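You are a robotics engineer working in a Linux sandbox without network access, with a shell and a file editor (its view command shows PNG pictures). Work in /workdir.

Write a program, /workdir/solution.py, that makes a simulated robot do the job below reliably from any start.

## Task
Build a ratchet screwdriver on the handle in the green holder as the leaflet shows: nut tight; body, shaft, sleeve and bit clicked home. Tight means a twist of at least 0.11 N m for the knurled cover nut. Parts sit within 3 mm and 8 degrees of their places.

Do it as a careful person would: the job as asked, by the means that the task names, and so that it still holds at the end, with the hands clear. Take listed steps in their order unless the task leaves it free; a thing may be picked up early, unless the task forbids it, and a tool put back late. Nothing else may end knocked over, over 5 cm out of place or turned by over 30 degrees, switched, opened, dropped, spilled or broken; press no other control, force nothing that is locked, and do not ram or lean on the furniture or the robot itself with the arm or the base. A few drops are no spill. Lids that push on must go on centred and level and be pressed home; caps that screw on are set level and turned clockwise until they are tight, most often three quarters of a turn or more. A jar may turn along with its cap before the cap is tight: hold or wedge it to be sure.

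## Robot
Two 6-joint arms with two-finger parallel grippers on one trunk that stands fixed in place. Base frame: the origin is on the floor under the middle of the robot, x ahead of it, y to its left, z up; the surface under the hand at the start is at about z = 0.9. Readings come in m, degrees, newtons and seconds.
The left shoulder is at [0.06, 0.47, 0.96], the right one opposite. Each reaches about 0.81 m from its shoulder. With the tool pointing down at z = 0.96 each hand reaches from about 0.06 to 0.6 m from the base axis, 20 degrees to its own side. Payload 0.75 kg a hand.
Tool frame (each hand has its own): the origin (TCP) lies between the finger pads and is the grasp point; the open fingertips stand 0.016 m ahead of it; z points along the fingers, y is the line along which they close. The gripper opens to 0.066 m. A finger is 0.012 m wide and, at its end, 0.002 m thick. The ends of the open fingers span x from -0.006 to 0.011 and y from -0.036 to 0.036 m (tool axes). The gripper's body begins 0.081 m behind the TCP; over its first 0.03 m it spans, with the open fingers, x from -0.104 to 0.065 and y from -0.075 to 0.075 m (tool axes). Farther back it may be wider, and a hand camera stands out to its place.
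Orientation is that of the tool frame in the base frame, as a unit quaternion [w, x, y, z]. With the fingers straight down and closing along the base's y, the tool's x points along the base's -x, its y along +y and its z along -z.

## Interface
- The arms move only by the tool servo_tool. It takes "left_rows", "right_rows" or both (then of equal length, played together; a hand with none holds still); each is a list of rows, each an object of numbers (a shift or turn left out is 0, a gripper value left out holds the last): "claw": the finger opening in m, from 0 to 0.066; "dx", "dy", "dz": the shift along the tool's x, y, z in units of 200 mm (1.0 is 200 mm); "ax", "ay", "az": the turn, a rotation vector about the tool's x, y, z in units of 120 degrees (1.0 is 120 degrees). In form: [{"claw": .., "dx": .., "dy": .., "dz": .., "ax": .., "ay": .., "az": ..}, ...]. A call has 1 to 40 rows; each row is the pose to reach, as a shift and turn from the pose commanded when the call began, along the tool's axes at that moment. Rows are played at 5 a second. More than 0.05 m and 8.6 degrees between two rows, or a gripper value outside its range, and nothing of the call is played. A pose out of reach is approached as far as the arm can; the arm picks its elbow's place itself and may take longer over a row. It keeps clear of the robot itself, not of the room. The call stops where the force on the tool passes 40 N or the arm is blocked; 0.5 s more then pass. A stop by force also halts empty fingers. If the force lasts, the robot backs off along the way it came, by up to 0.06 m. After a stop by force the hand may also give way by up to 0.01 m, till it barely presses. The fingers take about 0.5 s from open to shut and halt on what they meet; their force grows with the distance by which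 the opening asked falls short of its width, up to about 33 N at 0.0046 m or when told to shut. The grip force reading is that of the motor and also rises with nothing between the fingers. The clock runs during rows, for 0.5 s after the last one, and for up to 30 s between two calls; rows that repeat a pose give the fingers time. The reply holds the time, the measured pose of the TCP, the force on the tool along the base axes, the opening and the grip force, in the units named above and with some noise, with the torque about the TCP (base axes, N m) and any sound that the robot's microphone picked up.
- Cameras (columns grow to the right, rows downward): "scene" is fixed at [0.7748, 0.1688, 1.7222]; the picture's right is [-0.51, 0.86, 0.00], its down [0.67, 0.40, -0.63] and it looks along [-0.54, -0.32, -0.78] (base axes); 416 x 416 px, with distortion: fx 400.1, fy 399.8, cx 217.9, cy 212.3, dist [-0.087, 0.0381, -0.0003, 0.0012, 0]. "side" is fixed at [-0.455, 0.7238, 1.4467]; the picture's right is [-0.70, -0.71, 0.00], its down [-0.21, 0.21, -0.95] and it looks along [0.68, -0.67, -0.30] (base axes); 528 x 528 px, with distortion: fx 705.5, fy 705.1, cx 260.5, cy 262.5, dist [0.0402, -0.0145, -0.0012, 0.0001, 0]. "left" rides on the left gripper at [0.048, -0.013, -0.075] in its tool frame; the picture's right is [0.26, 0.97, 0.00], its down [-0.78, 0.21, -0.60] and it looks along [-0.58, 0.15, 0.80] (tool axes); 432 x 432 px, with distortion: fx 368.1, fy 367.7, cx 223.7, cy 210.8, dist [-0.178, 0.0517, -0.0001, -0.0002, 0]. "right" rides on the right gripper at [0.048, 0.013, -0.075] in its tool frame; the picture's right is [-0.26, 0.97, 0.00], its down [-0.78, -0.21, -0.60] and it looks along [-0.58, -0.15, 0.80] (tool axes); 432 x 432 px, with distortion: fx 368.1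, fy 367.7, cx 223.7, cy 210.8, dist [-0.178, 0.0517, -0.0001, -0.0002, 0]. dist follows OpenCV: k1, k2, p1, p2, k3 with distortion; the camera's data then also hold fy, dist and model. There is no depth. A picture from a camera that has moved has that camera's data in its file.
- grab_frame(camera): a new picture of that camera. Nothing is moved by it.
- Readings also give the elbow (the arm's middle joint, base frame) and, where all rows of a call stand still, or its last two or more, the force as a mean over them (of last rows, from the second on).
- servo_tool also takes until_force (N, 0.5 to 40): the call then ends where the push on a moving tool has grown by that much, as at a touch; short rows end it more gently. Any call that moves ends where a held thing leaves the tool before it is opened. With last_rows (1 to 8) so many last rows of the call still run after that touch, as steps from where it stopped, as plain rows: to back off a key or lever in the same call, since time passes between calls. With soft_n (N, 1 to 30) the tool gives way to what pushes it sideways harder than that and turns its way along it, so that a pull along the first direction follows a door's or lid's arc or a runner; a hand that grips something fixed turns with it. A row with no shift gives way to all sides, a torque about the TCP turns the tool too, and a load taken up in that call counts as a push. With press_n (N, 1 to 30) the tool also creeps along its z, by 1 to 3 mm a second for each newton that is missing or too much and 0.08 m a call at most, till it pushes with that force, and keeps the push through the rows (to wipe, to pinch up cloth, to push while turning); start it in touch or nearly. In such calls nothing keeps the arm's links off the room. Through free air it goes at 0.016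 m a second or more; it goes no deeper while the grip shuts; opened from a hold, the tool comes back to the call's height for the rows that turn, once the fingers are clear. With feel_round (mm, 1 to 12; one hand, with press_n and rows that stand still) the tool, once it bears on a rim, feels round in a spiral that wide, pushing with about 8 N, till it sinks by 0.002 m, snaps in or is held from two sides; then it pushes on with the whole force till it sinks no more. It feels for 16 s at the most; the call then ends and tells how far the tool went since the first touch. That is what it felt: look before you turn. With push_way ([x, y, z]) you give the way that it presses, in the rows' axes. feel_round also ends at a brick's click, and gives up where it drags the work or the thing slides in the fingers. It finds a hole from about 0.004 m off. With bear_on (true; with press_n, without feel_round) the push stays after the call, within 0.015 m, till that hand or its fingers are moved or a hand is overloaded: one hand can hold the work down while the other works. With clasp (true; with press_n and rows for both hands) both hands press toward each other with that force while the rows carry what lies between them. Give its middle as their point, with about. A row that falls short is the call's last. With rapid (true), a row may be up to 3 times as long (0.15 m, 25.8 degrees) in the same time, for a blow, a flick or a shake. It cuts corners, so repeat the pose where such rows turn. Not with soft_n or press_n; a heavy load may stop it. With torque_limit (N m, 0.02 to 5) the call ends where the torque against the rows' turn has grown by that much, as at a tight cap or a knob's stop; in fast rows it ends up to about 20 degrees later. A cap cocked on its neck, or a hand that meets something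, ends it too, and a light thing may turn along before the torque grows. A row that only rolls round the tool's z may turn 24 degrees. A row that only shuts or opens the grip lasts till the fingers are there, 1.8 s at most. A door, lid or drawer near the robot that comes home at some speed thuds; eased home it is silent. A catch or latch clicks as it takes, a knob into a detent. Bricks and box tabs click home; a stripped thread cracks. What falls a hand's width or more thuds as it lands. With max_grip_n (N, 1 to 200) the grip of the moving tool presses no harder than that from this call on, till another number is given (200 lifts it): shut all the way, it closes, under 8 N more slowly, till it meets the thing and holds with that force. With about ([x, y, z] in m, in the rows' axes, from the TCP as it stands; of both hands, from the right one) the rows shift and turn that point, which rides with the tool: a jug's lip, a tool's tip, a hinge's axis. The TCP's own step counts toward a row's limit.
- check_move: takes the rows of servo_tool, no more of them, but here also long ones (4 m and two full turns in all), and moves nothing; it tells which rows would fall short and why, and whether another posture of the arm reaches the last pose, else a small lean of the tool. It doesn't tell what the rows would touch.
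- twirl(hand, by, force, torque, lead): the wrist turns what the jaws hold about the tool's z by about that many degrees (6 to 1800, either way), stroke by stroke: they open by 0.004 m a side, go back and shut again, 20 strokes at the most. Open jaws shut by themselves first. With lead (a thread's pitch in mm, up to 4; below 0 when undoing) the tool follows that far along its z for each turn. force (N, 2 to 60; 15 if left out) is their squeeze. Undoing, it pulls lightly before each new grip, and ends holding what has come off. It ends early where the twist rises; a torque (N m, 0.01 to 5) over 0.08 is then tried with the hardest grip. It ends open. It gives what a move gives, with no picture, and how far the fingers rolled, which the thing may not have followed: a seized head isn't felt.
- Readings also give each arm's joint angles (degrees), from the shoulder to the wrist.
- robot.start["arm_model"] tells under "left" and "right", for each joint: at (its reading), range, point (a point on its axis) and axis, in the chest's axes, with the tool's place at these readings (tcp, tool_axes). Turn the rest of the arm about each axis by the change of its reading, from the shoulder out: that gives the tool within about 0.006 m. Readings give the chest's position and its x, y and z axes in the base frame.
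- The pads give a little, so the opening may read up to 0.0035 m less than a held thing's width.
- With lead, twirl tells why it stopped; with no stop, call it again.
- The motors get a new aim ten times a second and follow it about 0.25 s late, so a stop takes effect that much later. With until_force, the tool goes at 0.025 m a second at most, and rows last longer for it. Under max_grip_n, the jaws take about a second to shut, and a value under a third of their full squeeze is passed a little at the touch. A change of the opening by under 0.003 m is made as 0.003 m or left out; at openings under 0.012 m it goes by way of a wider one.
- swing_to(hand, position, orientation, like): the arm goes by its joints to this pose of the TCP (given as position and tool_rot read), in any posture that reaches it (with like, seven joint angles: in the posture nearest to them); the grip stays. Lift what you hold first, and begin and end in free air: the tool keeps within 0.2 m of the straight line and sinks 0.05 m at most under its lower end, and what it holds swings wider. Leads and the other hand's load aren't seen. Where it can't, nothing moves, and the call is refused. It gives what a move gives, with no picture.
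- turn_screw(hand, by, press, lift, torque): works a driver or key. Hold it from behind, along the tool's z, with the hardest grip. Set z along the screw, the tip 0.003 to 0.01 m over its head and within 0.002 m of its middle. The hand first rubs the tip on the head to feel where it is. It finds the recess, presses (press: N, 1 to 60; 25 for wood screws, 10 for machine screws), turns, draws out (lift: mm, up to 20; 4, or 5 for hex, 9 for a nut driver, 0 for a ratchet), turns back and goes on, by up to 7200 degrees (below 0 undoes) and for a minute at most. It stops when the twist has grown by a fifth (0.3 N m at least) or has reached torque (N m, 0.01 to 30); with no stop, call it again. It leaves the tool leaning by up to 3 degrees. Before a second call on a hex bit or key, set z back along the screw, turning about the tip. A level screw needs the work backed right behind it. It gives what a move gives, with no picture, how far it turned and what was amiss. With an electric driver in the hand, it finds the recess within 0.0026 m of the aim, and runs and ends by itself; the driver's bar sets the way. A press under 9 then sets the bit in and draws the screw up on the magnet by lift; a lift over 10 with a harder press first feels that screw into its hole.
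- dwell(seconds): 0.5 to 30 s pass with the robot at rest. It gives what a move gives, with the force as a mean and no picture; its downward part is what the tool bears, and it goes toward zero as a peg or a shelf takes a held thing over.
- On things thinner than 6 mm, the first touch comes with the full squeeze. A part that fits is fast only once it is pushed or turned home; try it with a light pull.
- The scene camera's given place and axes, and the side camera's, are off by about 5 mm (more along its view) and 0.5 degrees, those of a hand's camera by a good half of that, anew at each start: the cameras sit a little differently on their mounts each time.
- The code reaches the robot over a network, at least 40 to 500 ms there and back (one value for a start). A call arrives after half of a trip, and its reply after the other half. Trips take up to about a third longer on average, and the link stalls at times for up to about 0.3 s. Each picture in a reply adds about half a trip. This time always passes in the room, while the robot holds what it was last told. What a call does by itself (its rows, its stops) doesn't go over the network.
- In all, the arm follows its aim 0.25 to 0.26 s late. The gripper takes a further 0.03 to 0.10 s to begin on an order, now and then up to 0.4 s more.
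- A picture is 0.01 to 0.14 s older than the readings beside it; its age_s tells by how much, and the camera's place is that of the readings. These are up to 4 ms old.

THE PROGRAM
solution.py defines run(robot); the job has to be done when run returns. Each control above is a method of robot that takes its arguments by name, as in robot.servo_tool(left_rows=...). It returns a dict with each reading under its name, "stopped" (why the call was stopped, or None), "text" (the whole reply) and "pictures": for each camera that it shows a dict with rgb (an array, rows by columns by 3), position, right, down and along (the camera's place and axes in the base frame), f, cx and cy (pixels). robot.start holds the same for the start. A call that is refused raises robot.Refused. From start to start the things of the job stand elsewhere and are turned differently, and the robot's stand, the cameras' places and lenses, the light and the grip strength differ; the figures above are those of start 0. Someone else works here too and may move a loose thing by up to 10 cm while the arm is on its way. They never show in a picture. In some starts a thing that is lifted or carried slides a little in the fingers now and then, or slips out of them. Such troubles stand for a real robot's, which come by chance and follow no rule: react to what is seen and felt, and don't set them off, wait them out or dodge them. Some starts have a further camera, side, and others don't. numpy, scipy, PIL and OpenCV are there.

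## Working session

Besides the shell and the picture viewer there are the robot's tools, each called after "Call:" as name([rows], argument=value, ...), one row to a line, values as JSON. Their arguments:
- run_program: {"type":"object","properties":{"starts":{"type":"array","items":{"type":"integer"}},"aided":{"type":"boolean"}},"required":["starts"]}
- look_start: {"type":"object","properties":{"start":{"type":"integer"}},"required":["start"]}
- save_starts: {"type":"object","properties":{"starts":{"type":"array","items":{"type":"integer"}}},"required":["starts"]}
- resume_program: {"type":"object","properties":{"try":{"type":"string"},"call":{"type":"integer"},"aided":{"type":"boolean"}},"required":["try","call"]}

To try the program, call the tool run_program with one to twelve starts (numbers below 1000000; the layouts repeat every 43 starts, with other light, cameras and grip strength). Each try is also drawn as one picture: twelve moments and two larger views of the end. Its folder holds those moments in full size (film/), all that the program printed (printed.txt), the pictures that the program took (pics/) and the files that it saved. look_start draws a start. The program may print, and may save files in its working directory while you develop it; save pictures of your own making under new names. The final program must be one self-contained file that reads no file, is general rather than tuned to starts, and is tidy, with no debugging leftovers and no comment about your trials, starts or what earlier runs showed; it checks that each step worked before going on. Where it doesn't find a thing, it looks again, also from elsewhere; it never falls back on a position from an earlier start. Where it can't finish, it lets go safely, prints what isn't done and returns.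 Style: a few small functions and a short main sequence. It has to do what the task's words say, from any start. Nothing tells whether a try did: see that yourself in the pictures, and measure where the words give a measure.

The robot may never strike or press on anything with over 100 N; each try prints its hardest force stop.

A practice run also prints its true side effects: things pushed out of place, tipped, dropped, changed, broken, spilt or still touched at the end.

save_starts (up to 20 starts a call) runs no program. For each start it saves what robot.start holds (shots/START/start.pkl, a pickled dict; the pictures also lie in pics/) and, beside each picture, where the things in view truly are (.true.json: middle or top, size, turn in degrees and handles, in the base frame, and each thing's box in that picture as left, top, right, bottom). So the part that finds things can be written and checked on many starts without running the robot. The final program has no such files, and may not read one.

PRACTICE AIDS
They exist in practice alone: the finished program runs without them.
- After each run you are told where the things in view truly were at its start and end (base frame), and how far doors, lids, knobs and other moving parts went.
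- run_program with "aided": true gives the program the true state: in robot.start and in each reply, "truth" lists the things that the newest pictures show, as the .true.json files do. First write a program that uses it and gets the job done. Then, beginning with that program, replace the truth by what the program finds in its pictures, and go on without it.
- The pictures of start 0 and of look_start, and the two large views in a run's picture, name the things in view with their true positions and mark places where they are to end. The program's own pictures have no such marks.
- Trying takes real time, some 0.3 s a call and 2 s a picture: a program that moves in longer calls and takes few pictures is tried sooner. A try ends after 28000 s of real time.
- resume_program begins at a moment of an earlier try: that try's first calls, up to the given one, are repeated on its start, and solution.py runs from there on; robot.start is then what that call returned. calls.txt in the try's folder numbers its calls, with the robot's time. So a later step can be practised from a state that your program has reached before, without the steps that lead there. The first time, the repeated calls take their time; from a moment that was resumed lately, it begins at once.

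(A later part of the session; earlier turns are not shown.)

```bash
cd /workdir/src; cat f_plan.py
```

```text
# ---------------------------------------------------------------- planning

# picks, holds: the tool's poses in the part's frame, before and after the fingers have shut and so turned the part square
Grasps = namedtuple('Grasps', 'picks holds widths costs')
# onward: for a stand, [(hand, grasps with the cost of the rest of the way, obstacles)]
Place = namedtuple('Place', 'parent poses mouth depth onward', defaults=(0, 0, ()))
Move = namedtuple('Move', 'cost hand pick hold width place target', defaults=[None] * 6)
RELAY = 50
CORNERS = np.c_[np.r_[oblong(0, 24, -81) - [105, 0, 0], oblong(66, 24, -68), oblong(32, 75, -72)] * MM, np.ones(12)].T


def strain(hand, tools):
    """How awkward the poses are for the arm and its camera; 1000 and more is too awkward."""
    _, shoulder, elbow, twist, pitch, roll = joints(hand.side, shift(z=25) @ tools).T / DEG
    beyond = np.max([33 - elbow, elbow - 165, shoulder - 62, 20 - pitch, pitch - 120, abs(roll) - 158, abs(twist) - 150,
                     8 - ((tools[..., 2, :] @ CORNERS).min(-1).T - TABLE) / MM, 100 * tools[..., 2, 2].T + 30], axis=0)
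    view = np.arccos(-(tools @ hand.mount)[..., 2, 2].T) / DEG
    return (np.maximum(0, 62 - elbow) + 0.05 * abs(roll) + 0.1 * abs(twist) + 0.4 * abs(view - 45)
            + 0.5 * np.maximum(0, view - 58) + 2 * np.maximum(0, beyond + 10) + 1000 * (beyond > 0)).T


def crowding(obstacles, hand, tool, opening):
    """What it costs that the hand comes close to something as it goes down to this pose."""
    room = obstacles.room(hand, tool, opening)
    if room > -0.8:
        room = min(room, obstacles.room(hand, shift(z=35) @ tool, opening))
    return 8 * max(0, 2.5 - room) + 1000 * (room < -0.8)


def lying(part):
    """The part's pose as it lies along x, with its middle over the origin."""
    roll = -azimuth(part.local[2]) if isinstance(part.parent, Hand) else 90 * part.name.startswith('pawl')
    pose = spin(y=90 + 5.5 * (part.name == 'body')) @ shift(z=-part.kind.height / 2) @ spin(z=roll)
    return frame([0, 0, -apply(pose, part.shape.skin)[:, 2].min()]) @ pose


def grasps(part, pose):
    """The ways to take the part as it stands, lies or stands on its head in this pose; their costs vary after trouble."""
    kind, high, sites = part.kind, 0.72 * part.kind.height, []
    if abs(pose[2, 2]) > 0.7:
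        level = shift(z=kind.grip) if upright(pose) else shift(z=high) @ spin(x=180)
        flats = spin(z=30 * (kind.symmetry == 60))
        sites = [(site, site, kind.width, 0) for site in turned(pose @ level @ flats, kind.step)]
    else:
        width, middle, floor = max(kind.width, 7.5), kind.height / 2, apply(pose, part.shape.skin)[:, 2].min()
        spots = [(kind.grip, 0, 0, 0, width, 0), (high, 0, 0, 0, width, 10)]
        spots += [(middle, skew, 0, 0, width * 1.1 + 0.25 * abs(skew), 30 + abs(skew)) for skew in (-35, -18, 18, 35)]
        spots += [(middle, 90, 90, aside, kind.height, 30 + 4 * abs(aside)) for aside in (-2.5, 0, 2.5) if kind.height < 32]
        for (along, before, after, aside, across, cost), heading, side in product(spots, (0, 180), (0, 15, -15)):
            site = frame((pose @ shift(z=along))[:3, 3]) @ spin(z=azimuth(pose[:, 2]) + heading)
            sink = min((site[2, 3] - floor) / MM - 1.2 - abs(side) / 12, 3)
            sites.append((*(site @ spin(z=skew) @ shift(x=aside, z=-sink) @ spin(x=side) for skew in (before, after)),
                          across, cost + abs(side)))
    leans = np.array([pointing(0, lean) @ inv(TIP @ shift(x=np.clip(lean / 10, -4.5, 4.5))) for lean in range(-50, 61, 5)])
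    picks, holds = (np.vstack([inv(pose) @ site[k] @ leans for site in sites]) for k in (0, 1))
    widths, extras = (np.repeat([site[k] for site in sites], len(leans)) for k in (2, 3))
    return Grasps(picks, holds, widths, extras + np.random.uniform(0, 300 * part.leeway, len(picks)))


def only(ways, chosen):
    return Grasps(*(column[chosen] for column in ways))


def square(ways):
    """Those of the ways in which the fingers close straight across the part's axis."""
    return only(ways, abs(ways.picks[:, 2, 1]) < 0.1)


def watchful(hand, ways):
    """Those of the ways in which the camera sees the spot under the part's foot; flat fingers are only for a far reach."""
    eyes = ways.holds @ hand.mount
    spot = np.linalg.inv(eyes) @ [0, 0, -8 * MM, 1]
    ways = ways._replace(costs=ways.costs + 100 * (ways.holds[:, 2, 2] > -0.8))
    return square(only(ways, (abs(spot[:, 1]) < 0.52 * spot[:, 2]) & (eyes[:, 2, 2] > -0.9)))


def costs(hand, ways, poses):
    return ways.costs + strain(hand, poses[:, None] @ ways.holds)


def usable(hand, ways, poses, obstacles, gap, overhang=0):
    """Those of the ways that suit the part in one of these poses, also from overhang mm higher, with what that costs added."""
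    tools = poses[:, None] @ ways.picks
    table = ways.costs + np.maximum(strain(hand, tools), strain(hand, shift(z=overhang) @ tools))
    for row, k in np.argwhere(table < 1000):
        table[row, k] += crowding(obstacles, hand, tools[row, k], ways.widths[k] + gap)
    return only(ways._replace(costs=table.min(0)), table.min(0) < 1000)


def rests(place):
    """For each pose of a place, a column of the least that the way on from there can cost."""
    tables = [RELAY + costs(hand, ways, place.poses) for hand, ways, _ in place.onward]
    return np.hstack(tables or [np.zeros((len(place.poses), 1))]).min(1, initial=1000, keepdims=True)


def easiest(hand, ways, place, obstacles, limit=1000):
    """The easiest of the ways to hold the part at the place; it has no hand if none costs less than the limit."""
    poses, rest, best = shift(z=place.depth) @ place.poses, rests(place), Move(limit)
    if rest.min(initial=1000) + ways.costs.min(initial=1000) >= limit:
        return best
    table = costs(hand, ways, poses) + rest
    for count, (row, k) in enumerate(zip(*np.unravel_index(np.argsort(table, axis=None)[:4000], table.shape))):
        if table[row, k] + 0.1 * count >= best.cost:
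            break
        cost = table[row, k] + crowding(obstacles, hand, poses[row] @ ways.holds[k], ways.widths[k] + 6)
        if cost < best.cost and place.onward:
            cost += RELAY - rest[row, 0] + min(easiest(other, next_ways, Place(None, place.poses[[row]]), later).cost
                                               for other, next_ways, later in place.onward)
        if cost < best.cost:
            best = Move(cost, hand, ways.picks[k], ways.holds[k], ways.widths[k], place, place.poses[row])
    return best


def stand(bench, part, attitude, obstacles):
    """The free places round the holder and on the board where the part can be set down in this attitude."""
    spots, poses = bench.ground(bench.area((-0.085, 0.05), (-0.15, 0.45), 20)), [np.zeros((0, 4, 4))]
    for spot, turning in product(spots[spots[:, 1] < 0.12], turned(np.eye(4), 20) @ attitude):
        pose = frame(spot) @ turning
        points = apply(pose, part.shape.skin)
        foot = points[points[:, 2] < spot[2] + 2 * MM]
        if (min(bench.on_board(foot).min(), bench.off_holes(foot).min() - 4) > 5 if bench.footing(pose)
                else bench.on_board(points).max() < -10):
            if part.shape.distance(apply(inv(pose), obstacles.near(pose))).min(initial=1) > 8 * MM:
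                poses.append(pose[None])
    return Place(None, np.vstack(poses))


def spare_hole(bench):
    return Place(bench.board, turned(bench.board.pose() @ shift(*SPARE_HOLE, -8), 30), 8, 2)


def next_move(bench, part, later=None):
    """The easiest move of the part to its seat, or else to a stand from which it gets there, now or on the later bench.

    Parts go to their seats from upright; what lies is stood up first, and what stands on its head is laid down before that."""
    kind, source, later, right = part.kind, part.pose(), later or bench, bench.right
    now, then = Obstacles(bench.known(but=part)), Obstacles(later.known(but=part))
    seat = Place(bench.host(part), turned(later.seat(part), kind.symmetry), kind.mouth, kind.depth)
    overhang = (kind.height - kind.grip) * upright(source)
    moves = [easiest(right, usable(right, watchful(right, grasps(part, source)), source[None], then, 9, overhang), seat, then)]
    if moves[0].cost < RELAY + 10:
        return moves[0]
    last = usable(right, watchful(right, grasps(part, np.eye(4))), shift(z=kind.depth) @ seat.poses, then, 6)
    standing = spare_hole(bench) if kind.name == 'shaft' else stand(bench, part, np.eye(4), now)
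    standing, raising = standing._replace(onward=[(right, last, then)]), square(grasps(part, lying(part)))
    onward = [(hand, raising._replace(costs=(costs(hand, raising, standing.poses) + rests(standing)).min(0, initial=1000)), then)
              for hand in bench.hands]
    ways = {hand: usable(hand, grasps(part, source), source[None], now, 9, overhang) for hand in bench.hands}
    for place, hand in product((standing, stand(bench, part, lying(part), now)._replace(onward=onward)), bench.hands):
        moves.append(easiest(hand, ways[hand], place, now, min(move.cost for move in moves)))
    return min(moves, key=lambda move: move.cost)


def within_reach(hand, pose, elbow=31):
    """The pose, drawn toward the shoulder as far as the arm needs to reach it."""
    while joints(hand.side, pose)[2] < elbow * DEG:
        pose = frame(0.01 * (SHOULDER[hand.side] - pose[:3, 3]) * [1, 1, 0.3]) @ pose
    return pose


def detours(start, goal):
    """Poses by which a way may lead, with a cost: ever higher and nearer to the robot, low for a stretch, and then anywhere."""
    top = max(start[2, 3], goal[2, 3])
    for rise, back in sorted(product((0, 25, 50, 90, 140, 200), (0, 60, 130)), key=sum):
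        yield [shift(-back, 0, rise + (top - end[2, 3]) / MM) @ end for end in (start, goal)], 0
    for rise, share, over in product((10, 35, 60), (0.75, 0.5, 0.25), (5, 30)) if top - start[2, 3] > 0.08 else ():
        foot = nudged(start, share * change(start, goal) * [1, 1, 0, 1, 1, 1])
        yield [shift(z=rise) @ start, shift(z=rise) @ foot, shift(z=over + (top - start[2, 3]) / MM) @ foot, shift(z=over) @ goal], 0
    for count in range(400):
        yield [shift(*np.random.uniform((-130, -130, 0), (30, 130, 200))) @ end for end in (start, goal)], 10 + 0.1 * count


def route(hand, goal, opening, obstacles, load):
    """The poses of a short way to the goal that is clear of the obstacles and keeps a load low over the table."""
    def from_ends(tool):
        return min(np.linalg.norm((tool - end)[:3, 3]) for end in (start, goal))

    def risk(tool):
        return 40 * np.exp(-obstacles.room(hand, tool, opening, load) / 5)

    start, best = hand.pose(), (200, None)
    for detour, cost in detours(start, goal):
        if cost > best[0]:
            break
        poses = [within_reach(hand, pose) for pose in detour] + [within_reach(hand, goal, 25)]
        way = hand.way(poses, 25)
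        x, _, z = (way @ TIP)[:, :3, 3].T
        cost += 0.3 * len(way) + bool(load) * (10 * (z - TABLE) + 40 * np.maximum(0, min(x[0], x[-1]) - x)).sum()
        tools = [tool for tool in sorted(way, key=from_ends) if from_ends(tool) > 0.015]
        if (cost < best[0] and abs(np.diff(joints(hand.side, way), axis=0)).max() < 30 * DEG
                and all(risk(tool) < min(best[0] - cost, 70) for tool in tools)):
            best = min(best, (cost + np.linalg.norm([*map(risk, tools)]), poses), key=lambda option: option[0])
    require(best[1], 'the way is blocked')
    return best[1]


def vantage(bench, points, distance, leans, obstacles):
    """The hand and the pose from which its camera sees most of the points, from above and from this distance."""
    best = 1000, None, None
    for hand in bench.hands:
        back = frame(-(hand.mount @ frame([0, 0, distance]))[:3, 3])
        tools = np.array([frame(points.mean(0)) @ pointing(heading, lean) @ back
                          for heading in np.arange(0, 360, 20) + np.random.uniform(20) for lean in leans])
        for cost, tool in sorted(zip(strain(hand, tools), tools), key=lambda option: option[0]):
            if cost < best[0]:
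                cost += 200 * (1 - obstacles.seen(hand, tool, points).mean())
            if cost < best[0] and obstacles.room(hand, tool, 66) > 70 * distance:
                best = cost, hand, tool
    return best[1:]
```

```bash
cd /workdir/src; cat g_look.py
```

```text
# ---------------------------------------------------------------- looking

ROUGH = np.array([12, 12, 0, 0, 0, 1.5])
STILL, HELD = np.array([1, 1, 0.1, 0, 0, 0.4]), np.array([0.8, 0.15, 0.8, 0.5, 2, 2])
STANDING, SEATED = np.array([1, 1, 0.2, 0.7, 0.7, 2]), np.array([0.3, 0.3, 2, 0.7, 0.7, 1.5])


def travel(bench, hand, goal, opening=None):
    for other in bench.hands:
        if other is not hand and not other.resting():
            park(bench, other)
    fly(bench, hand, goal, opening)


def fly(bench, hand, goal, opening):
    load = bench.load(hand)
    hand.recall(goal)
    poses = route(hand, goal, max(hand.width(), opening or 0), Obstacles(bench.known(but=load)), load)
    hand.move(*poses, opening=opening)


def park(bench, hand):
    fly(bench, hand, hand.rest, None)
    hand.swing(hand.rest)


def pivot(thing):
    """The frame, in its parent's, in which a thing may be off: held things turn about the fingertips."""
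    if not isinstance(thing.parent, Hand) or abs(thing.local[1, 2]) > 0.7:
        return frame(thing.local[:3, 3])
    return TIP @ spin(y=azimuth(thing.local[[2, 0], 2]))


def look(bench, hand, anchor, loose={}, picture=None):
    """Corrects the hand's pose by the anchor, and those of the loose things {thing: spread}, from a picture.

    Returns how well the edges of each thing in view are matched; a few edge points say little either way."""
    picture, tool, things = picture or hand.snap(), hand.pose(), bench.known()
    loose = {**{thing: STILL for thing in things if thing.parent is None and thing is not anchor.root()},
             **{bench.handle: np.array([0.2, 0.2, 0.02, 0.4, 0.4, 0.7])}, **loose}
    pivots, masks = [pivot(thing) for thing in loose], hand.fingers(inv(hand.mount), hand.width())

    def locals_(x):
        return {thing: about @ nudged(np.eye(4), amounts) @ inv(about) @ thing.local
                for thing, about, amounts in zip(loose, pivots, x[6:].reshape(-1, 6))}

    def scene(x):
        moved, poses = locals_(x), {None: np.eye(4), hand: nudged(tool, x[:6])}
        view = inv(poses[hand] @ hand.mount)

        def placed(thing):
            if thing not in poses:
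                poses[thing] = placed(thing.parent) @ moved.get(thing, thing.local)
            return poses[thing]
        return [(thing.shape, view @ placed(thing)) for thing in things] + masks

    best = -1, None, None
    for scale in (1, 3):
        spread = np.concatenate([hand.doubt(scale), *(scale * spread for spread in loose.values())])
        score, x, owners, match = fit(picture, scene, spread * np.tile(UNITS, 1 + len(loose)))
        if np.linalg.norm(x[:3]) / MM > 3 * hand.doubt(3)[0] + 2:
            score, match = 0, 0 * match
        matches = {thing: np.r_[match[owners == k], [0.4] * 6].mean() for k, thing in enumerate(things) if (owners == k).sum() > 7}
        if score > best[0] + 0.02:
            best = score, x, matches
        if score > 0.5 and all(matches.get(thing, 1) > 0.45 for thing in (anchor, *loose) if thing.parent):
            break
    score, x, matches = best
    if score > 0.3:
        for thing, local in locals_(x).items():
            thing.local = local
        if any(match > 0.45 for thing, match in matches.items() if thing.parent is not hand):
            hand.correct(nudged(tool, x[:6]))
    return matches


def look_among(bench, hand, anchor, part, spread, candidates, picture, lead=0.03):
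    """Looks at the part in whichever of the candidate poses suits the picture best; the first is given a lead."""
    results = []
    for part.local in candidates:
        results.append((look(bench, hand, anchor, {part: spread}, picture).get(part, 0) + lead * (not results), part.local))
    part.local = max(results, key=lambda result: result[0])[1]
    return look(bench, hand, anchor, {part: spread}, picture)


def turnings(part):
    """The part's pose, and the same turned about its axis where that tells."""
    angles = range(0, part.kind.symmetry, 10) if part.kind.symmetry in (60, 180) and upright(part.pose()) else [0]
    return [part.local @ spin(z=angle) for angle in angles]


def watch(bench, hand, anchor, part, spread, closely=False):
    """Looks at what is under the held part and at the part, which may have slid, swung or rolled in the fingers."""
    picture, local, about = hand.snap(), part.local, pivot(part)
    matches = look(bench, hand, anchor, {part: spread}, picture)
    if not part.shown(matches, 0.47, unseen=False):
        slides = [about @ spin(y=swing) @ shift(z=-slide) @ inv(about) @ local for slide in range(-4, 13, 4) for swing in (-12, 0, 12)]
        matches = look_among(bench, hand, anchor, part, HELD, [part.local, *slides], picture, 0.08)
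    if closely and part in matches:
        look_among(bench, hand, anchor, part, spread, turnings(part), picture)
        matches = look_among(bench, hand, anchor, part, spread, [part.local @ shift(z=z) for z in (0, -2.5, 2.5)], picture)
    return matches


def sight(picture, camera, doubt, shapes, attitudes, spots, blur, masks=()):
    """The best score and pose of a group of [(shape, pose)] in a picture from a camera that is off by about doubt."""
    def trial(pose):
        def scene(x):
            view = inv(nudged(camera, x[:6]))
            return [(shape, view @ where) for shape, where in [(s, nudged(pose, x[6:]) @ p) for s, p in shapes] + list(masks)]

        score, x, _, _ = fit(picture, scene, np.r_[doubt, blur, blur, 0, 0, 0, 4] * np.tile(UNITS, 2))
        return score, nudged(pose, x[6:])

    poses = search(picture, inv(camera), shapes, attitudes, spots, blur)
    return max(map(trial, poses[:6]), key=lambda result: result[0], default=(0, None))


def overlook(bench, hand, spot):
    """A picture of the table toward a spot, from high above its near edge."""
    y = np.clip(spot[1], *sorted([hand.rest[1, 3], -hand.rest[1, 3] / 20]))
    place = within_reach(hand, frame([0.3, y, 1.15]) @ pointing(0, 0), 45)[:3, 3]
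    travel(bench, hand, frame(place) @ pointing(azimuth(spot[:2] - place[:2] + [0.12, 0]), 0))
    picture = hand.snap()
    picture.cover(hand.fingers(inv(hand.mount), hand.width()))
    return picture


def sightings(bench, scene, shapes, attitudes, spots):
    """Where a large thing seems to be: in the scene picture, and then from the hands along the table."""
    yield sight(scene, scene.pose, np.repeat([5, 0.5], 3), shapes, attitudes, spots, 3)
    for y in (-0.05, -0.25, 0.1, 0.25):
        hand = bench.hands[y > 0]
        picture = overlook(bench, hand, np.array([0.45, y]))
        yield sight(picture, hand.pose() @ hand.mount, hand.doubt(), shapes, attitudes, spots, 7, hand.fingers(hand.pose(), 66))


def locate(bench, scene, thing, yaws, spots, hands):
    """Finds a large thing with what it carries, and makes sure of it with these hands' cameras."""
    group = [other for other in bench.things if other.root() is thing]
    shapes = [(other.shape, inv(thing.pose()) @ other.pose()) for other in group if not other.kind or other.kind.width > 13]
    for score, pose in sightings(bench, scene, shapes, [spin(z=yaw) for yaw in yaws], spots):
        thing.local, found = pose if score > 0.4 else thing.local, score > 0.4
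        for hand in hands if found else ():
            picture = overlook(bench, hand, pose[:2, 3])
            for other in group:
                other.known = True
            loose = {thing: ROUGH} if hand is hands[0] else {}
            found = found and look(bench, hand, thing, loose, picture).get(thing, 0) > 0.35
        for other in group:
            other.known = found
        if found:
            return True


def survey(bench):
    """Finds those of the large things whose places aren't known."""
    for hand in bench.hands:
        park(bench, hand)
    scene = Picture(bench.robot.grab_frame(camera='scene')['pictures']['scene'])
    if not bench.holder.known:
        require(locate(bench, scene, bench.holder, range(-60, 61, 20), grid((0.25, 0.7), (-0.45, 0.2), 6), [bench.right]),
                'the holder is not to be seen')
    yaw = azimuth(bench.holder.pose()[:, 0])
    if not bench.leaflet.known:
        if locate(bench, scene, bench.leaflet, yaw + np.arange(-15, 16, 3), bench.area((0.12, 0.3), (-0.2, 0.1), 8), []):
            look(bench, bench.right, bench.holder, {bench.leaflet: ROUGH})
            bench.leaflet.shape = bench.leaflet.shape.mask()
    spots = bench.area((-0.12, 0.2), (0.05, 0.52), 6) + [0, 0, 25 * MM]
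    require(locate(bench, scene, bench.board, yaw + np.arange(-48, 49, 4), spots, bench.hands), 'the parts board is not to be seen')


def attitudes(part):
    """The ways in which the part may rest on the origin."""
    standing = list(turned(np.eye(4), 15)[:part.kind.symmetry % 360 // 15 or 1])
    if part.name in ('body', 'gear', 'nut', 'sleeve'):
        standing += [pose @ spin(x=180) @ shift(z=-part.kind.height) for pose in standing]
    return standing + list(turned(np.eye(4), 10) @ lying(part))


def glance(bench, part, hand, spots):
    """Looks for the part on those of the spots that the hand sees. Returns a score, a pose and which spots these are."""
    picture, others = hand.snap(), bench.known()
    look(bench, hand, bench.board, picture=picture)
    tool, camera, best = hand.pose(), hand.pose() @ hand.mount, (0, None)
    seen = Obstacles(others).seen(hand, tool, spots + [0, 0, 3 * MM])
    masks = [(thing.shape.mask(), thing.pose()) for thing in others if thing is not bench.board] + hand.fingers(tool, 66)
    picture.cover([(shape, inv(camera) @ pose) for shape, pose in masks])
    size = max(part.kind.height, part.kind.width)
    for speck in specks(picture, inv(camera), spots[seen & (bench.off_holes(spots) > 6)], size):
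        near = spots[np.linalg.norm(spots - speck, axis=1) < (0.6 * size + 3) * MM]
        score, pose = sight(picture, camera, np.repeat([1, 0.2], 3), [(part.shape, np.eye(4))], attitudes(part), near, 2, masks)
        if score > 0.3:
            score += 0.5 * distinctness(picture, apply(inv(camera) @ pose, part.shape.skin))
            best = max(best, (score, pose), key=lambda result: result[0])
    return *best, seen


def approach(bench, points, distance, leans=range(-5, 56, 10)):
    """Takes a camera to where it sees the points, from this distance or else from farther. Returns its hand, if any."""
    for share in (1, 1.25, 1.6):
        hand, tool = vantage(bench, points, distance * share, leans, Obstacles(bench.known()))
        if hand:
            travel(bench, hand, tool, 66)
            return hand


def proud(part):
    """By how many mm the part stands above its seat."""
    return part.local[2, 3] / MM - part.kind.seat[2]


def verify(bench, hand, part):
    """Whether the hand's camera shows the part about where it should be; this also finds out how it sits."""
    part.known, picture, spread = True, hand.snap(), SEATED if part.parent is bench.host(part) else STANDING
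    if spread is SEATED:
        heights = [shift(z=height - proud(part)) @ part.local for height in np.arange(part.kind.mouth - 1, -2, -3)]
        look_among(bench, hand, part, part, spread, [part.local, *heights], picture)
    else:
        lean = 4 if part.name == 'shaft' and upright(part.pose()) else 0.7
        play = 0.5 if part.parent is bench.board and part.local[2, 3] < -2 * MM else 3
        look(bench, hand, part.root(), {part: np.array([play, play, 0.1, lean, lean, 5])}, picture)
    matches = look_among(bench, hand, part.root(), part, spread / 2, turnings(part), picture)
    part.known = part.shown(matches, 0.47, unseen=False)
    if part.parent is bench.board and not part.known:
        bench.board.known = bench.board.shown(matches, 0.35)
    return part.known


def still_there(bench, part):
    """Whether the part is where it was last, unless the fingers have missed it there, or else in its rack."""
    last, missed, part.missed = (part.parent, part.local), part.missed, False
    for part.parent, part.local in [last] * (not missed) + [(bench.board, shift(*rack)) for rack in [part.kind.rack] if rack]:
        if (hand := approach(bench, part.points(), 0.15)) and verify(bench, hand, part):
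            return True
    part.parent, part.local = last
    return False


def convincing(part):
    """The score at which a find counts; small parts are more easily mistaken."""
    return (0.75 if part.kind.height * part.kind.width < 300 else 0.55) - min(part.leeway, 0.1)


def confirm(bench, part, pose, spots):
    """Whether the part, which seems to lie loose in this pose, shows there from close by."""
    points = apply(pose, part.shape.skin)
    if hand := approach(bench, points, 0.15):
        score, pose, _ = glance(bench, part, hand, spots[np.linalg.norm((spots - points.mean(0))[:, :2], axis=1) < 0.025])
        if score > convincing(part):
            part.put(bench.footing(pose), pose)
            return verify(bench, hand, part)


def comb(bench, part, last):
    """Whether the part is found on the table or the board, by a search that spreads from this point."""
    spots = bench.ground(bench.area((-0.128, 0.21), (-0.34, 0.52), 2))
    chances = 1 / (1 + (np.linalg.norm((spots - last)[:, :2], axis=1) / 0.12) ** 3)
    for _ in range(25):
        likeliest = spots[np.random.choice(len(spots), 300, p=chances / chances.sum())]
        near = np.linalg.norm(likeliest[:, None] - likeliest, axis=2) < 0.09
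        points = likeliest[near[near.sum(1).argmax()]]
        chances[np.linalg.norm(spots - points.mean(0), axis=1) < 0.09] *= 0.7
        if hand := approach(bench, points + [0, 0, 3 * MM], 0.27, (-35, -20, -5, 10)):
            score, pose, seen = glance(bench, part, hand, spots)
            chances[seen] *= 0.05
            if score > convincing(part) - 0.1 and confirm(bench, part, pose, spots):
                return True


def find(bench, part):
    """Looks for a part, beginning where it was last."""
    lost = part.local[:3, 3].any()
    bench.left.thudded = bench.right.thudded = False
    if lost and still_there(bench, part):
        part.leeway += 0.05
    elif not bench.board.known:
        survey(bench)
        raise Mishap('the parts board has been moved')
    elif not comb(bench, part, (part.pose() if lost else (bench.board.pose() + bench.holder.pose()) / 2)[:3, 3]):
        part.leeway += 0.05
        raise Mishap(f'the {part.name} is not to be seen')
```

```bash
cd /workdir/src; cat h_work.py
```

```text
# ---------------------------------------------------------------- handling the parts

ATTEMPTS = 8
# for a part that does not go in: mm farther from the camera, which tells depth least well, and degrees of twist
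VARIATIONS = (0, 0), (0, 0), (-1, 0), (1, 0), (0, 8), (0, -8), (-2, 0), (2, 0), (0, 16), (0, -16), (0, 24), (0, -24), (0, 30)


def check(bench, hand, part, spread):
    """Looks at the part; if it is not where it should be, or something was heard to fall, it counts as lost."""
    part.missed = hand.thudded
    part.known = not part.missed and part.shown(look(bench, hand, part, {part: spread}), 0.3 if hand.clicked else 0.4)
    require(part.known, f'the {part.name} is not where it was')


def clearance(bench, hand, tool):
    """How many mm the fingers are above the ground, with the tool in this pose."""
    points = np.vstack([apply(pose, shape.skin) for shape, pose in hand.fingers(tool, hand.width())])
    return (points - bench.ground(points))[:, 2].min() / MM


def pick(bench, part, move):
    def tool(height):
        return shift(z=height) @ part.pose() @ move.pick

    hand, obstacles = move.hand, Obstacles(bench.known(but=part))
    opening = next((move.width + gap for gap in (15, 12) if obstacles.room(hand, tool(0), move.width + gap) > 2), move.width + 9)
    clear = (part.points()[:, 2].max() - (tool(0) @ TIP)[2, 3]) / MM + 5
    travel(bench, hand, tool(clear + 20), opening)
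    check(bench, hand, part, STANDING)
    hand.move(tool(clear + 3))
    check(bench, hand, part, STANDING / 2)
    hand.settle(tool(clear + 3), TIP, 1, 3)
    hand.move(tool(2), step=6)
    check(bench, hand, part, STANDING / 2)
    hand.settle(tool(2), TIP, 0.5, 1.5)
    if clearance(bench, hand, tool(0)) > 1.5:
        hand.dip(tool(-0.5), TIP)
    else:
        for opening in (opening, move.width + 3):
            hand.grip(opening)
            hand.touch(TIP)
        hand.correct(shift(z=-np.clip(clearance(bench, hand, hand.pose()), -3, 3)) @ hand.pose())
    off = change(np.eye(4), inv(hand.pose() @ TIP) @ tool(0) @ TIP)
    part.width = hand.grip(0)
    part.known = bool(max(1.5, 0.6 * min(move.width, part.kind.width)) < part.width < move.width + 4)
    require(part.known, f'the fingers have missed the {part.name}')
    sunk = part.kind.mouth if part.parent is bench.host(part) else (bench.ground(part.points()) - part.points()).max() / MM
    part.parent, part.local = hand, TIP @ nudged(np.eye(4), off * [1, 0, 1, 0, 1, 0]) @ inv(move.hold @ TIP)
    hand.rise(14 + sunk)


def set_down(bench, hand, part, goal):
    """Brings the held part down till it rests at its goal on the table or the board."""
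    travel(bench, hand, shift(z=20) @ goal.pose() @ inv(part.local))
    watch(bench, hand, bench.board, part, HELD)
    hand.move(shift(z=9) @ goal.pose() @ inv(part.local))
    look(bench, hand, bench.board, {part: HELD / 2})
    hand.settle(shift(z=6) @ goal.pose() @ inv(part.local), part.local, 1.5, 2)
    hand.touch(part.local)


def went_in(bench, hand, part, place, goal, free):
    """Whether the held part is deep enough in its goal and, if it has met something on the way, still straight."""
    local = part.local
    matches = look(bench, hand, place.parent, {part: HELD / 2}) if free else watch(bench, hand, place.parent, part, HELD / 2)
    pose = inv(goal.pose()) @ part.pose()
    deep = pose[2, 3] / MM < place.depth + min(3.7, (place.mouth - place.depth) / 2)
    if deep and part.shown(matches, 0.3) and pose[2, 2] > np.cos(7 * DEG):
        return True
    part.local = local


def insert(bench, hand, part, place, goal):
    """Brings the held part down into its goal, as far as it goes freely; after a miss, a little aside or turned."""
    def tool(height, aside=(0, 0), twist=0):
        return shift(*aside, height) @ goal.pose() @ spin(z=twist) @ inv(part.local)

    # a pawl keeps to the outer wall of its slot, or its foot lands on the bush
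    drift, outward = np.zeros(2), place.parent.pose()[:2, :2] @ np.sign(part.kind.seat[:2])
    for attempt, (farther, twist) in enumerate(VARIATIONS):
        travel(bench, hand, tool(place.mouth + 18))
        matches = watch(bench, hand, place.parent, part, HELD, closely=attempt % 4 == 1 or not attempt and part.name == 'shaft')
        require(hand.width() > part.width / 2, f'the {part.name} has slipped out')
        require(part.shown(matches, 0.36), f'the {part.name} is askew in the fingers')
        if not any(match > 0.45 and thing.root() is place.parent.root() for thing, match in matches.items()):
            hand.checked = None
            continue
        hand.move(tool(place.mouth + 6, twist=twist))
        look(bench, hand, place.parent, {part: HELD / 2})
        sight = (goal.pose() - hand.pose() @ hand.mount)[:2, 3]
        aside = farther * sight / np.linalg.norm(sight) + np.random.normal(0, min(0.1 * attempt, 0.5), 2) - drift
        hand.enter(tool(place.mouth, aside + 0.8 * outward, twist), part.local)
        if (rest := hand.above(tool(place.mouth), part.local)) < 1.8:
            free = hand.sink(tool(place.depth, aside + 1.6 * outward, twist), part.local)
            if went_in(bench, hand, part, place, goal, free and rest < -0.7):
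                return
        drift = 0.6 * drift + 0.4 * np.clip((part.pose() - goal.pose())[:2, 3] / MM - aside, -2, 2)
        hand.rise(place.mouth + 5 - hand.above(tool(0), part.local))
    raise Mishap(f'the {part.name} does not go in')


def carry(bench, part, move):
    """Takes the part, unless it is held already, to the move's target and lets go of it."""
    hand, place, goal, sure = move.hand, move.place, Thing('goal', None), upright(part.pose())
    goal.put(place.parent or bench.footing(move.target), move.target)
    if part.parent is not hand:
        pick(bench, part, move)
    if place.mouth:
        insert(bench, hand, part, place, goal)
    else:
        set_down(bench, hand, part, goal)
    top = (part.points()[:, 2].max() - (hand.pose() @ TIP)[2, 3]) / MM
    hand.grip(max(hand.width() + 7, part.kind.width + 6))
    kept = [0, 0, 0.6 * (part.kind.push is not None)] if place.mouth else [1, 1, 0]
    part.put(goal.parent, frame((part.pose() - goal.pose())[:3, 3] * kept) @ goal.pose())
    hand.rise(top + 12)
    if not sure:
        part.known = still_there(bench, part)


def push(bench, part):
    """Presses the part down till it clicks: with the fingertips on its top, or the pointed bit between them."""
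    hand, kind, obstacles = bench.right, part.kind, Obstacles(bench.known(but=part))
    pointed, opening = kind.name == 'bit', kind.push or 0
    corner, top = shift(8.8, 0, 16), shift(z=16 if pointed else kind.height)
    ways = np.array([top @ pointing(heading, lean) @ inv(corner)
                     for heading in (50, 90, 130, -50, -90, -130) for lean in range(3, 46, 4)])
    way = ways[np.argmin([strain(hand, tool) + crowding(obstacles, hand, tool, opening) for tool in part.pose() @ ways])]
    travel(bench, hand, shift(z=22) @ part.pose() @ way, opening)
    check(bench, hand, part, SEATED)
    hand.move(shift(z=6) @ part.pose() @ way)
    check(bench, hand, part, SEATED / 2)
    if pointed:
        hand.settle(part.pose() @ way, corner, 0.5)
        part.known = hand.grip(0) > 2.5
        part.missed = not part.known
        require(part.known, f'the fingers have missed the {part.name}')
    else:
        hand.enter(part.pose() @ way, corner)
    for force in (12, 18, 23, 27) if kind.push is not None else (6,):
        if not hand.clicked and hand.above(bench.seat(part) @ way, corner) > -5:
            hand.press(corner, force)
    hand.grip(opening)
    part.local[2, 3] = kind.seat[2] * MM
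    hand.rise(20)


def stroke(hand, tools):
    """Turns what the hand grips through these poses; returns the twists felt on the way."""
    twists = []
    for pair in zip(tools[1::2], tools[2::2]):
        hand.move(*pair, learn=False)
        twists.append(-np.dot(hand.read('torque'), hand.reading()[:3, 2]))
        if min(twists[-2:]) > 0.17 and len(twists) > 1:
            break
    return twists


def tighten(bench, nut):
    """Turns the nut clockwise, stroke by stroke, till it is down and the fingers slip on it."""
    hand, obstacles, angles = bench.right, Obstacles(bench.known(but=nut)), range(60, -61, -15)
    ways = np.array([[spin(z=angle) for angle in angles] @ grasp for grasp in grasps(nut, nut.pose()).holds])
    strains = strain(hand, nut.pose() @ ways).max(1)
    way = next((ways[k] for k in np.argsort(strains)
                if min(obstacles.room(hand, tool, 50) for tool in nut.pose() @ ways[k, ::2]) > 1), ways[strains.argmin()])
    travel(bench, hand, shift(z=25) @ nut.pose() @ way[0], 50)
    check(bench, hand, nut, SEATED * [1, 1, 1, 1, 1, 0])
    for count in range(16):
        hand.move(nut.pose() @ way[0], step=8)
        check(bench, hand, nut, SEATED * [1, 1, 0.5, 1, 1, 0])
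        hand.settle(nut.pose() @ way[0], TIP, 0.7, 1.5)
        hand.grip(0, 26 if count < 12 else 200)
        twists = stroke(hand, [shift(z=-0.05 * k) @ tool for k, tool in enumerate(nut.pose() @ way)])
        hand.grip(50)
        if min(twists[-2:]) > 0.17:
            return hand.rise(25)
        hand.move(*(nut.pose() @ way)[-3::-2], step=30)
    raise Mishap('the nut does not get tight')


def secure(bench, part):
    """Gets a part that is on its host home, and makes sure that it is."""
    hand, kind = bench.right, part.kind
    check(bench, hand, part, SEATED)
    if kind.name == 'nut':
        tighten(bench, part)
    elif kind.push is not None and not hand.clicked or proud(part) > 2:
        push(bench, part)
    if kind.name == 'nut' or kind.push is not None or proud(part) > 2:
        check(bench, hand, part, SEATED)
    require(proud(part) < (2 if kind.push is None or hand.clicked else 0.5), f'the {part.name} is not home')
    part.local = shift(*kind.seat) @ spin(z=azimuth(part.local[:, 0]))


def put_down(bench, hand, part):
    """Sets the held part down wherever that works; it will have to be looked for."""
    obstacles, hold = Obstacles(bench.known(but=part)), inv(part.local)[None]
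    places = [stand(bench, part, attitude, obstacles) for attitude in (np.eye(4), lying(part))]
    for place in [spare_hole(bench), *places[::-1]] if part.name == 'shaft' else places[::-1 if part.name == 'bit' else 1]:
        move = easiest(hand, Grasps(hold, hold, np.array([hand.width()]), np.zeros(1)), place, obstacles)
        if move.hand and part.parent is hand:
            with suppress(Mishap):
                carry(bench, part, move)
                part.known = False
    require(part.parent is not hand, f'the {part.name} can not be put down')


def write_off(bench, part):
    """Notes that the part has left the fingers: it will have dropped into its seat or straight down."""
    pose, seat, part.known = part.pose(), bench.seat(part), False
    if np.linalg.norm((seat - pose)[:2, 3]) < 10 * MM:
        part.put(bench.host(part), seat @ spin(z=azimuth((inv(seat) @ pose)[:, 0])))
    else:
        pose = frame(bench.ground(pose[None, :3, 3])[0])
        part.put(bench.footing(pose), pose)


def recover(bench):
    """After a mishap the hands let go of what is not theirs, back off, and put down what they still hold."""
    for hand in bench.hands:
        if (part := bench.load(hand)) and hand.grip(0) < part.width / 2:
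            write_off(bench, part)
        if not hand.resting():
            with suppress(Mishap, bench.robot.Refused):
                if not bench.load(hand):
                    hand.grip(hand.width() + 6)
                hand.move(within_reach(hand, shift(z=35) @ hand.pose()), step=6, learn=False)
            with suppress(bench.robot.Refused):
                hand.swing(hand.reading())
        if bench.load(hand):
            put_down(bench, hand, part)


def persist(bench, job, *arguments):
    """Does a job; after a mishap it goes on from what has come of that."""
    for attempt in range(ATTEMPTS):
        try:
            if attempt:
                recover(bench)
            return job(bench, *arguments)
        except (Mishap, bench.robot.Refused) as mishap:
            print(trouble := str(mishap))
    raise Mishap(trouble)


def mount(bench, part):
    """Gets the part from wherever it is to its seat. One that has twice not gone home is lifted off and set on anew."""
    for _ in range(7):
        if not part.known:
            find(bench, part)
        if part.parent is bench.host(part) and (part.misfits < 2 or proud(part) < 1):
            part.misfits += 1
            return secure(bench, part)
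        move, part.misfits = next_move(bench, part), 0
        part.known = bool(move.hand)
        require(move.hand, f'the hands find no way to take the {part.name} to its place')
        carry(bench, part, move)
    raise Mishap(f'the {part.name} has not got to its seat')


def fetch_early(bench, part):
    """Finds the loose part, and moves it now if the finished screwdriver would be in the way of taking it."""
    if not part.known:
        find(bench, part)
    later = bench.finished(but=part)
    late = next_move(later, part).cost
    if late > 4 * RELAY and (early := next_move(bench, part, later)).hand and early.cost < late + 20:
        carry(bench, part, early)
        require(part.known, f'the {part.name} is not where it was put')


def withdraw(bench):
    for hand in bench.hands:
        if not hand.resting():
            park(bench, hand)


def run(robot):
    bench = Bench(robot)
    left = list(bench.parts)
    try:
        persist(bench, survey)
        with suppress(Mishap):
            persist(bench, fetch_early, left[-1])
        while left:
            bench.right.clicked = False
            persist(bench, mount, left[0])
            left.pop(0)
    except Mishap:
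        print('Not done:', ', '.join(part.name for part in left))
        with suppress(Mishap):
            persist(bench, recover)
    with suppress(Mishap):
        persist(bench, withdraw)
```

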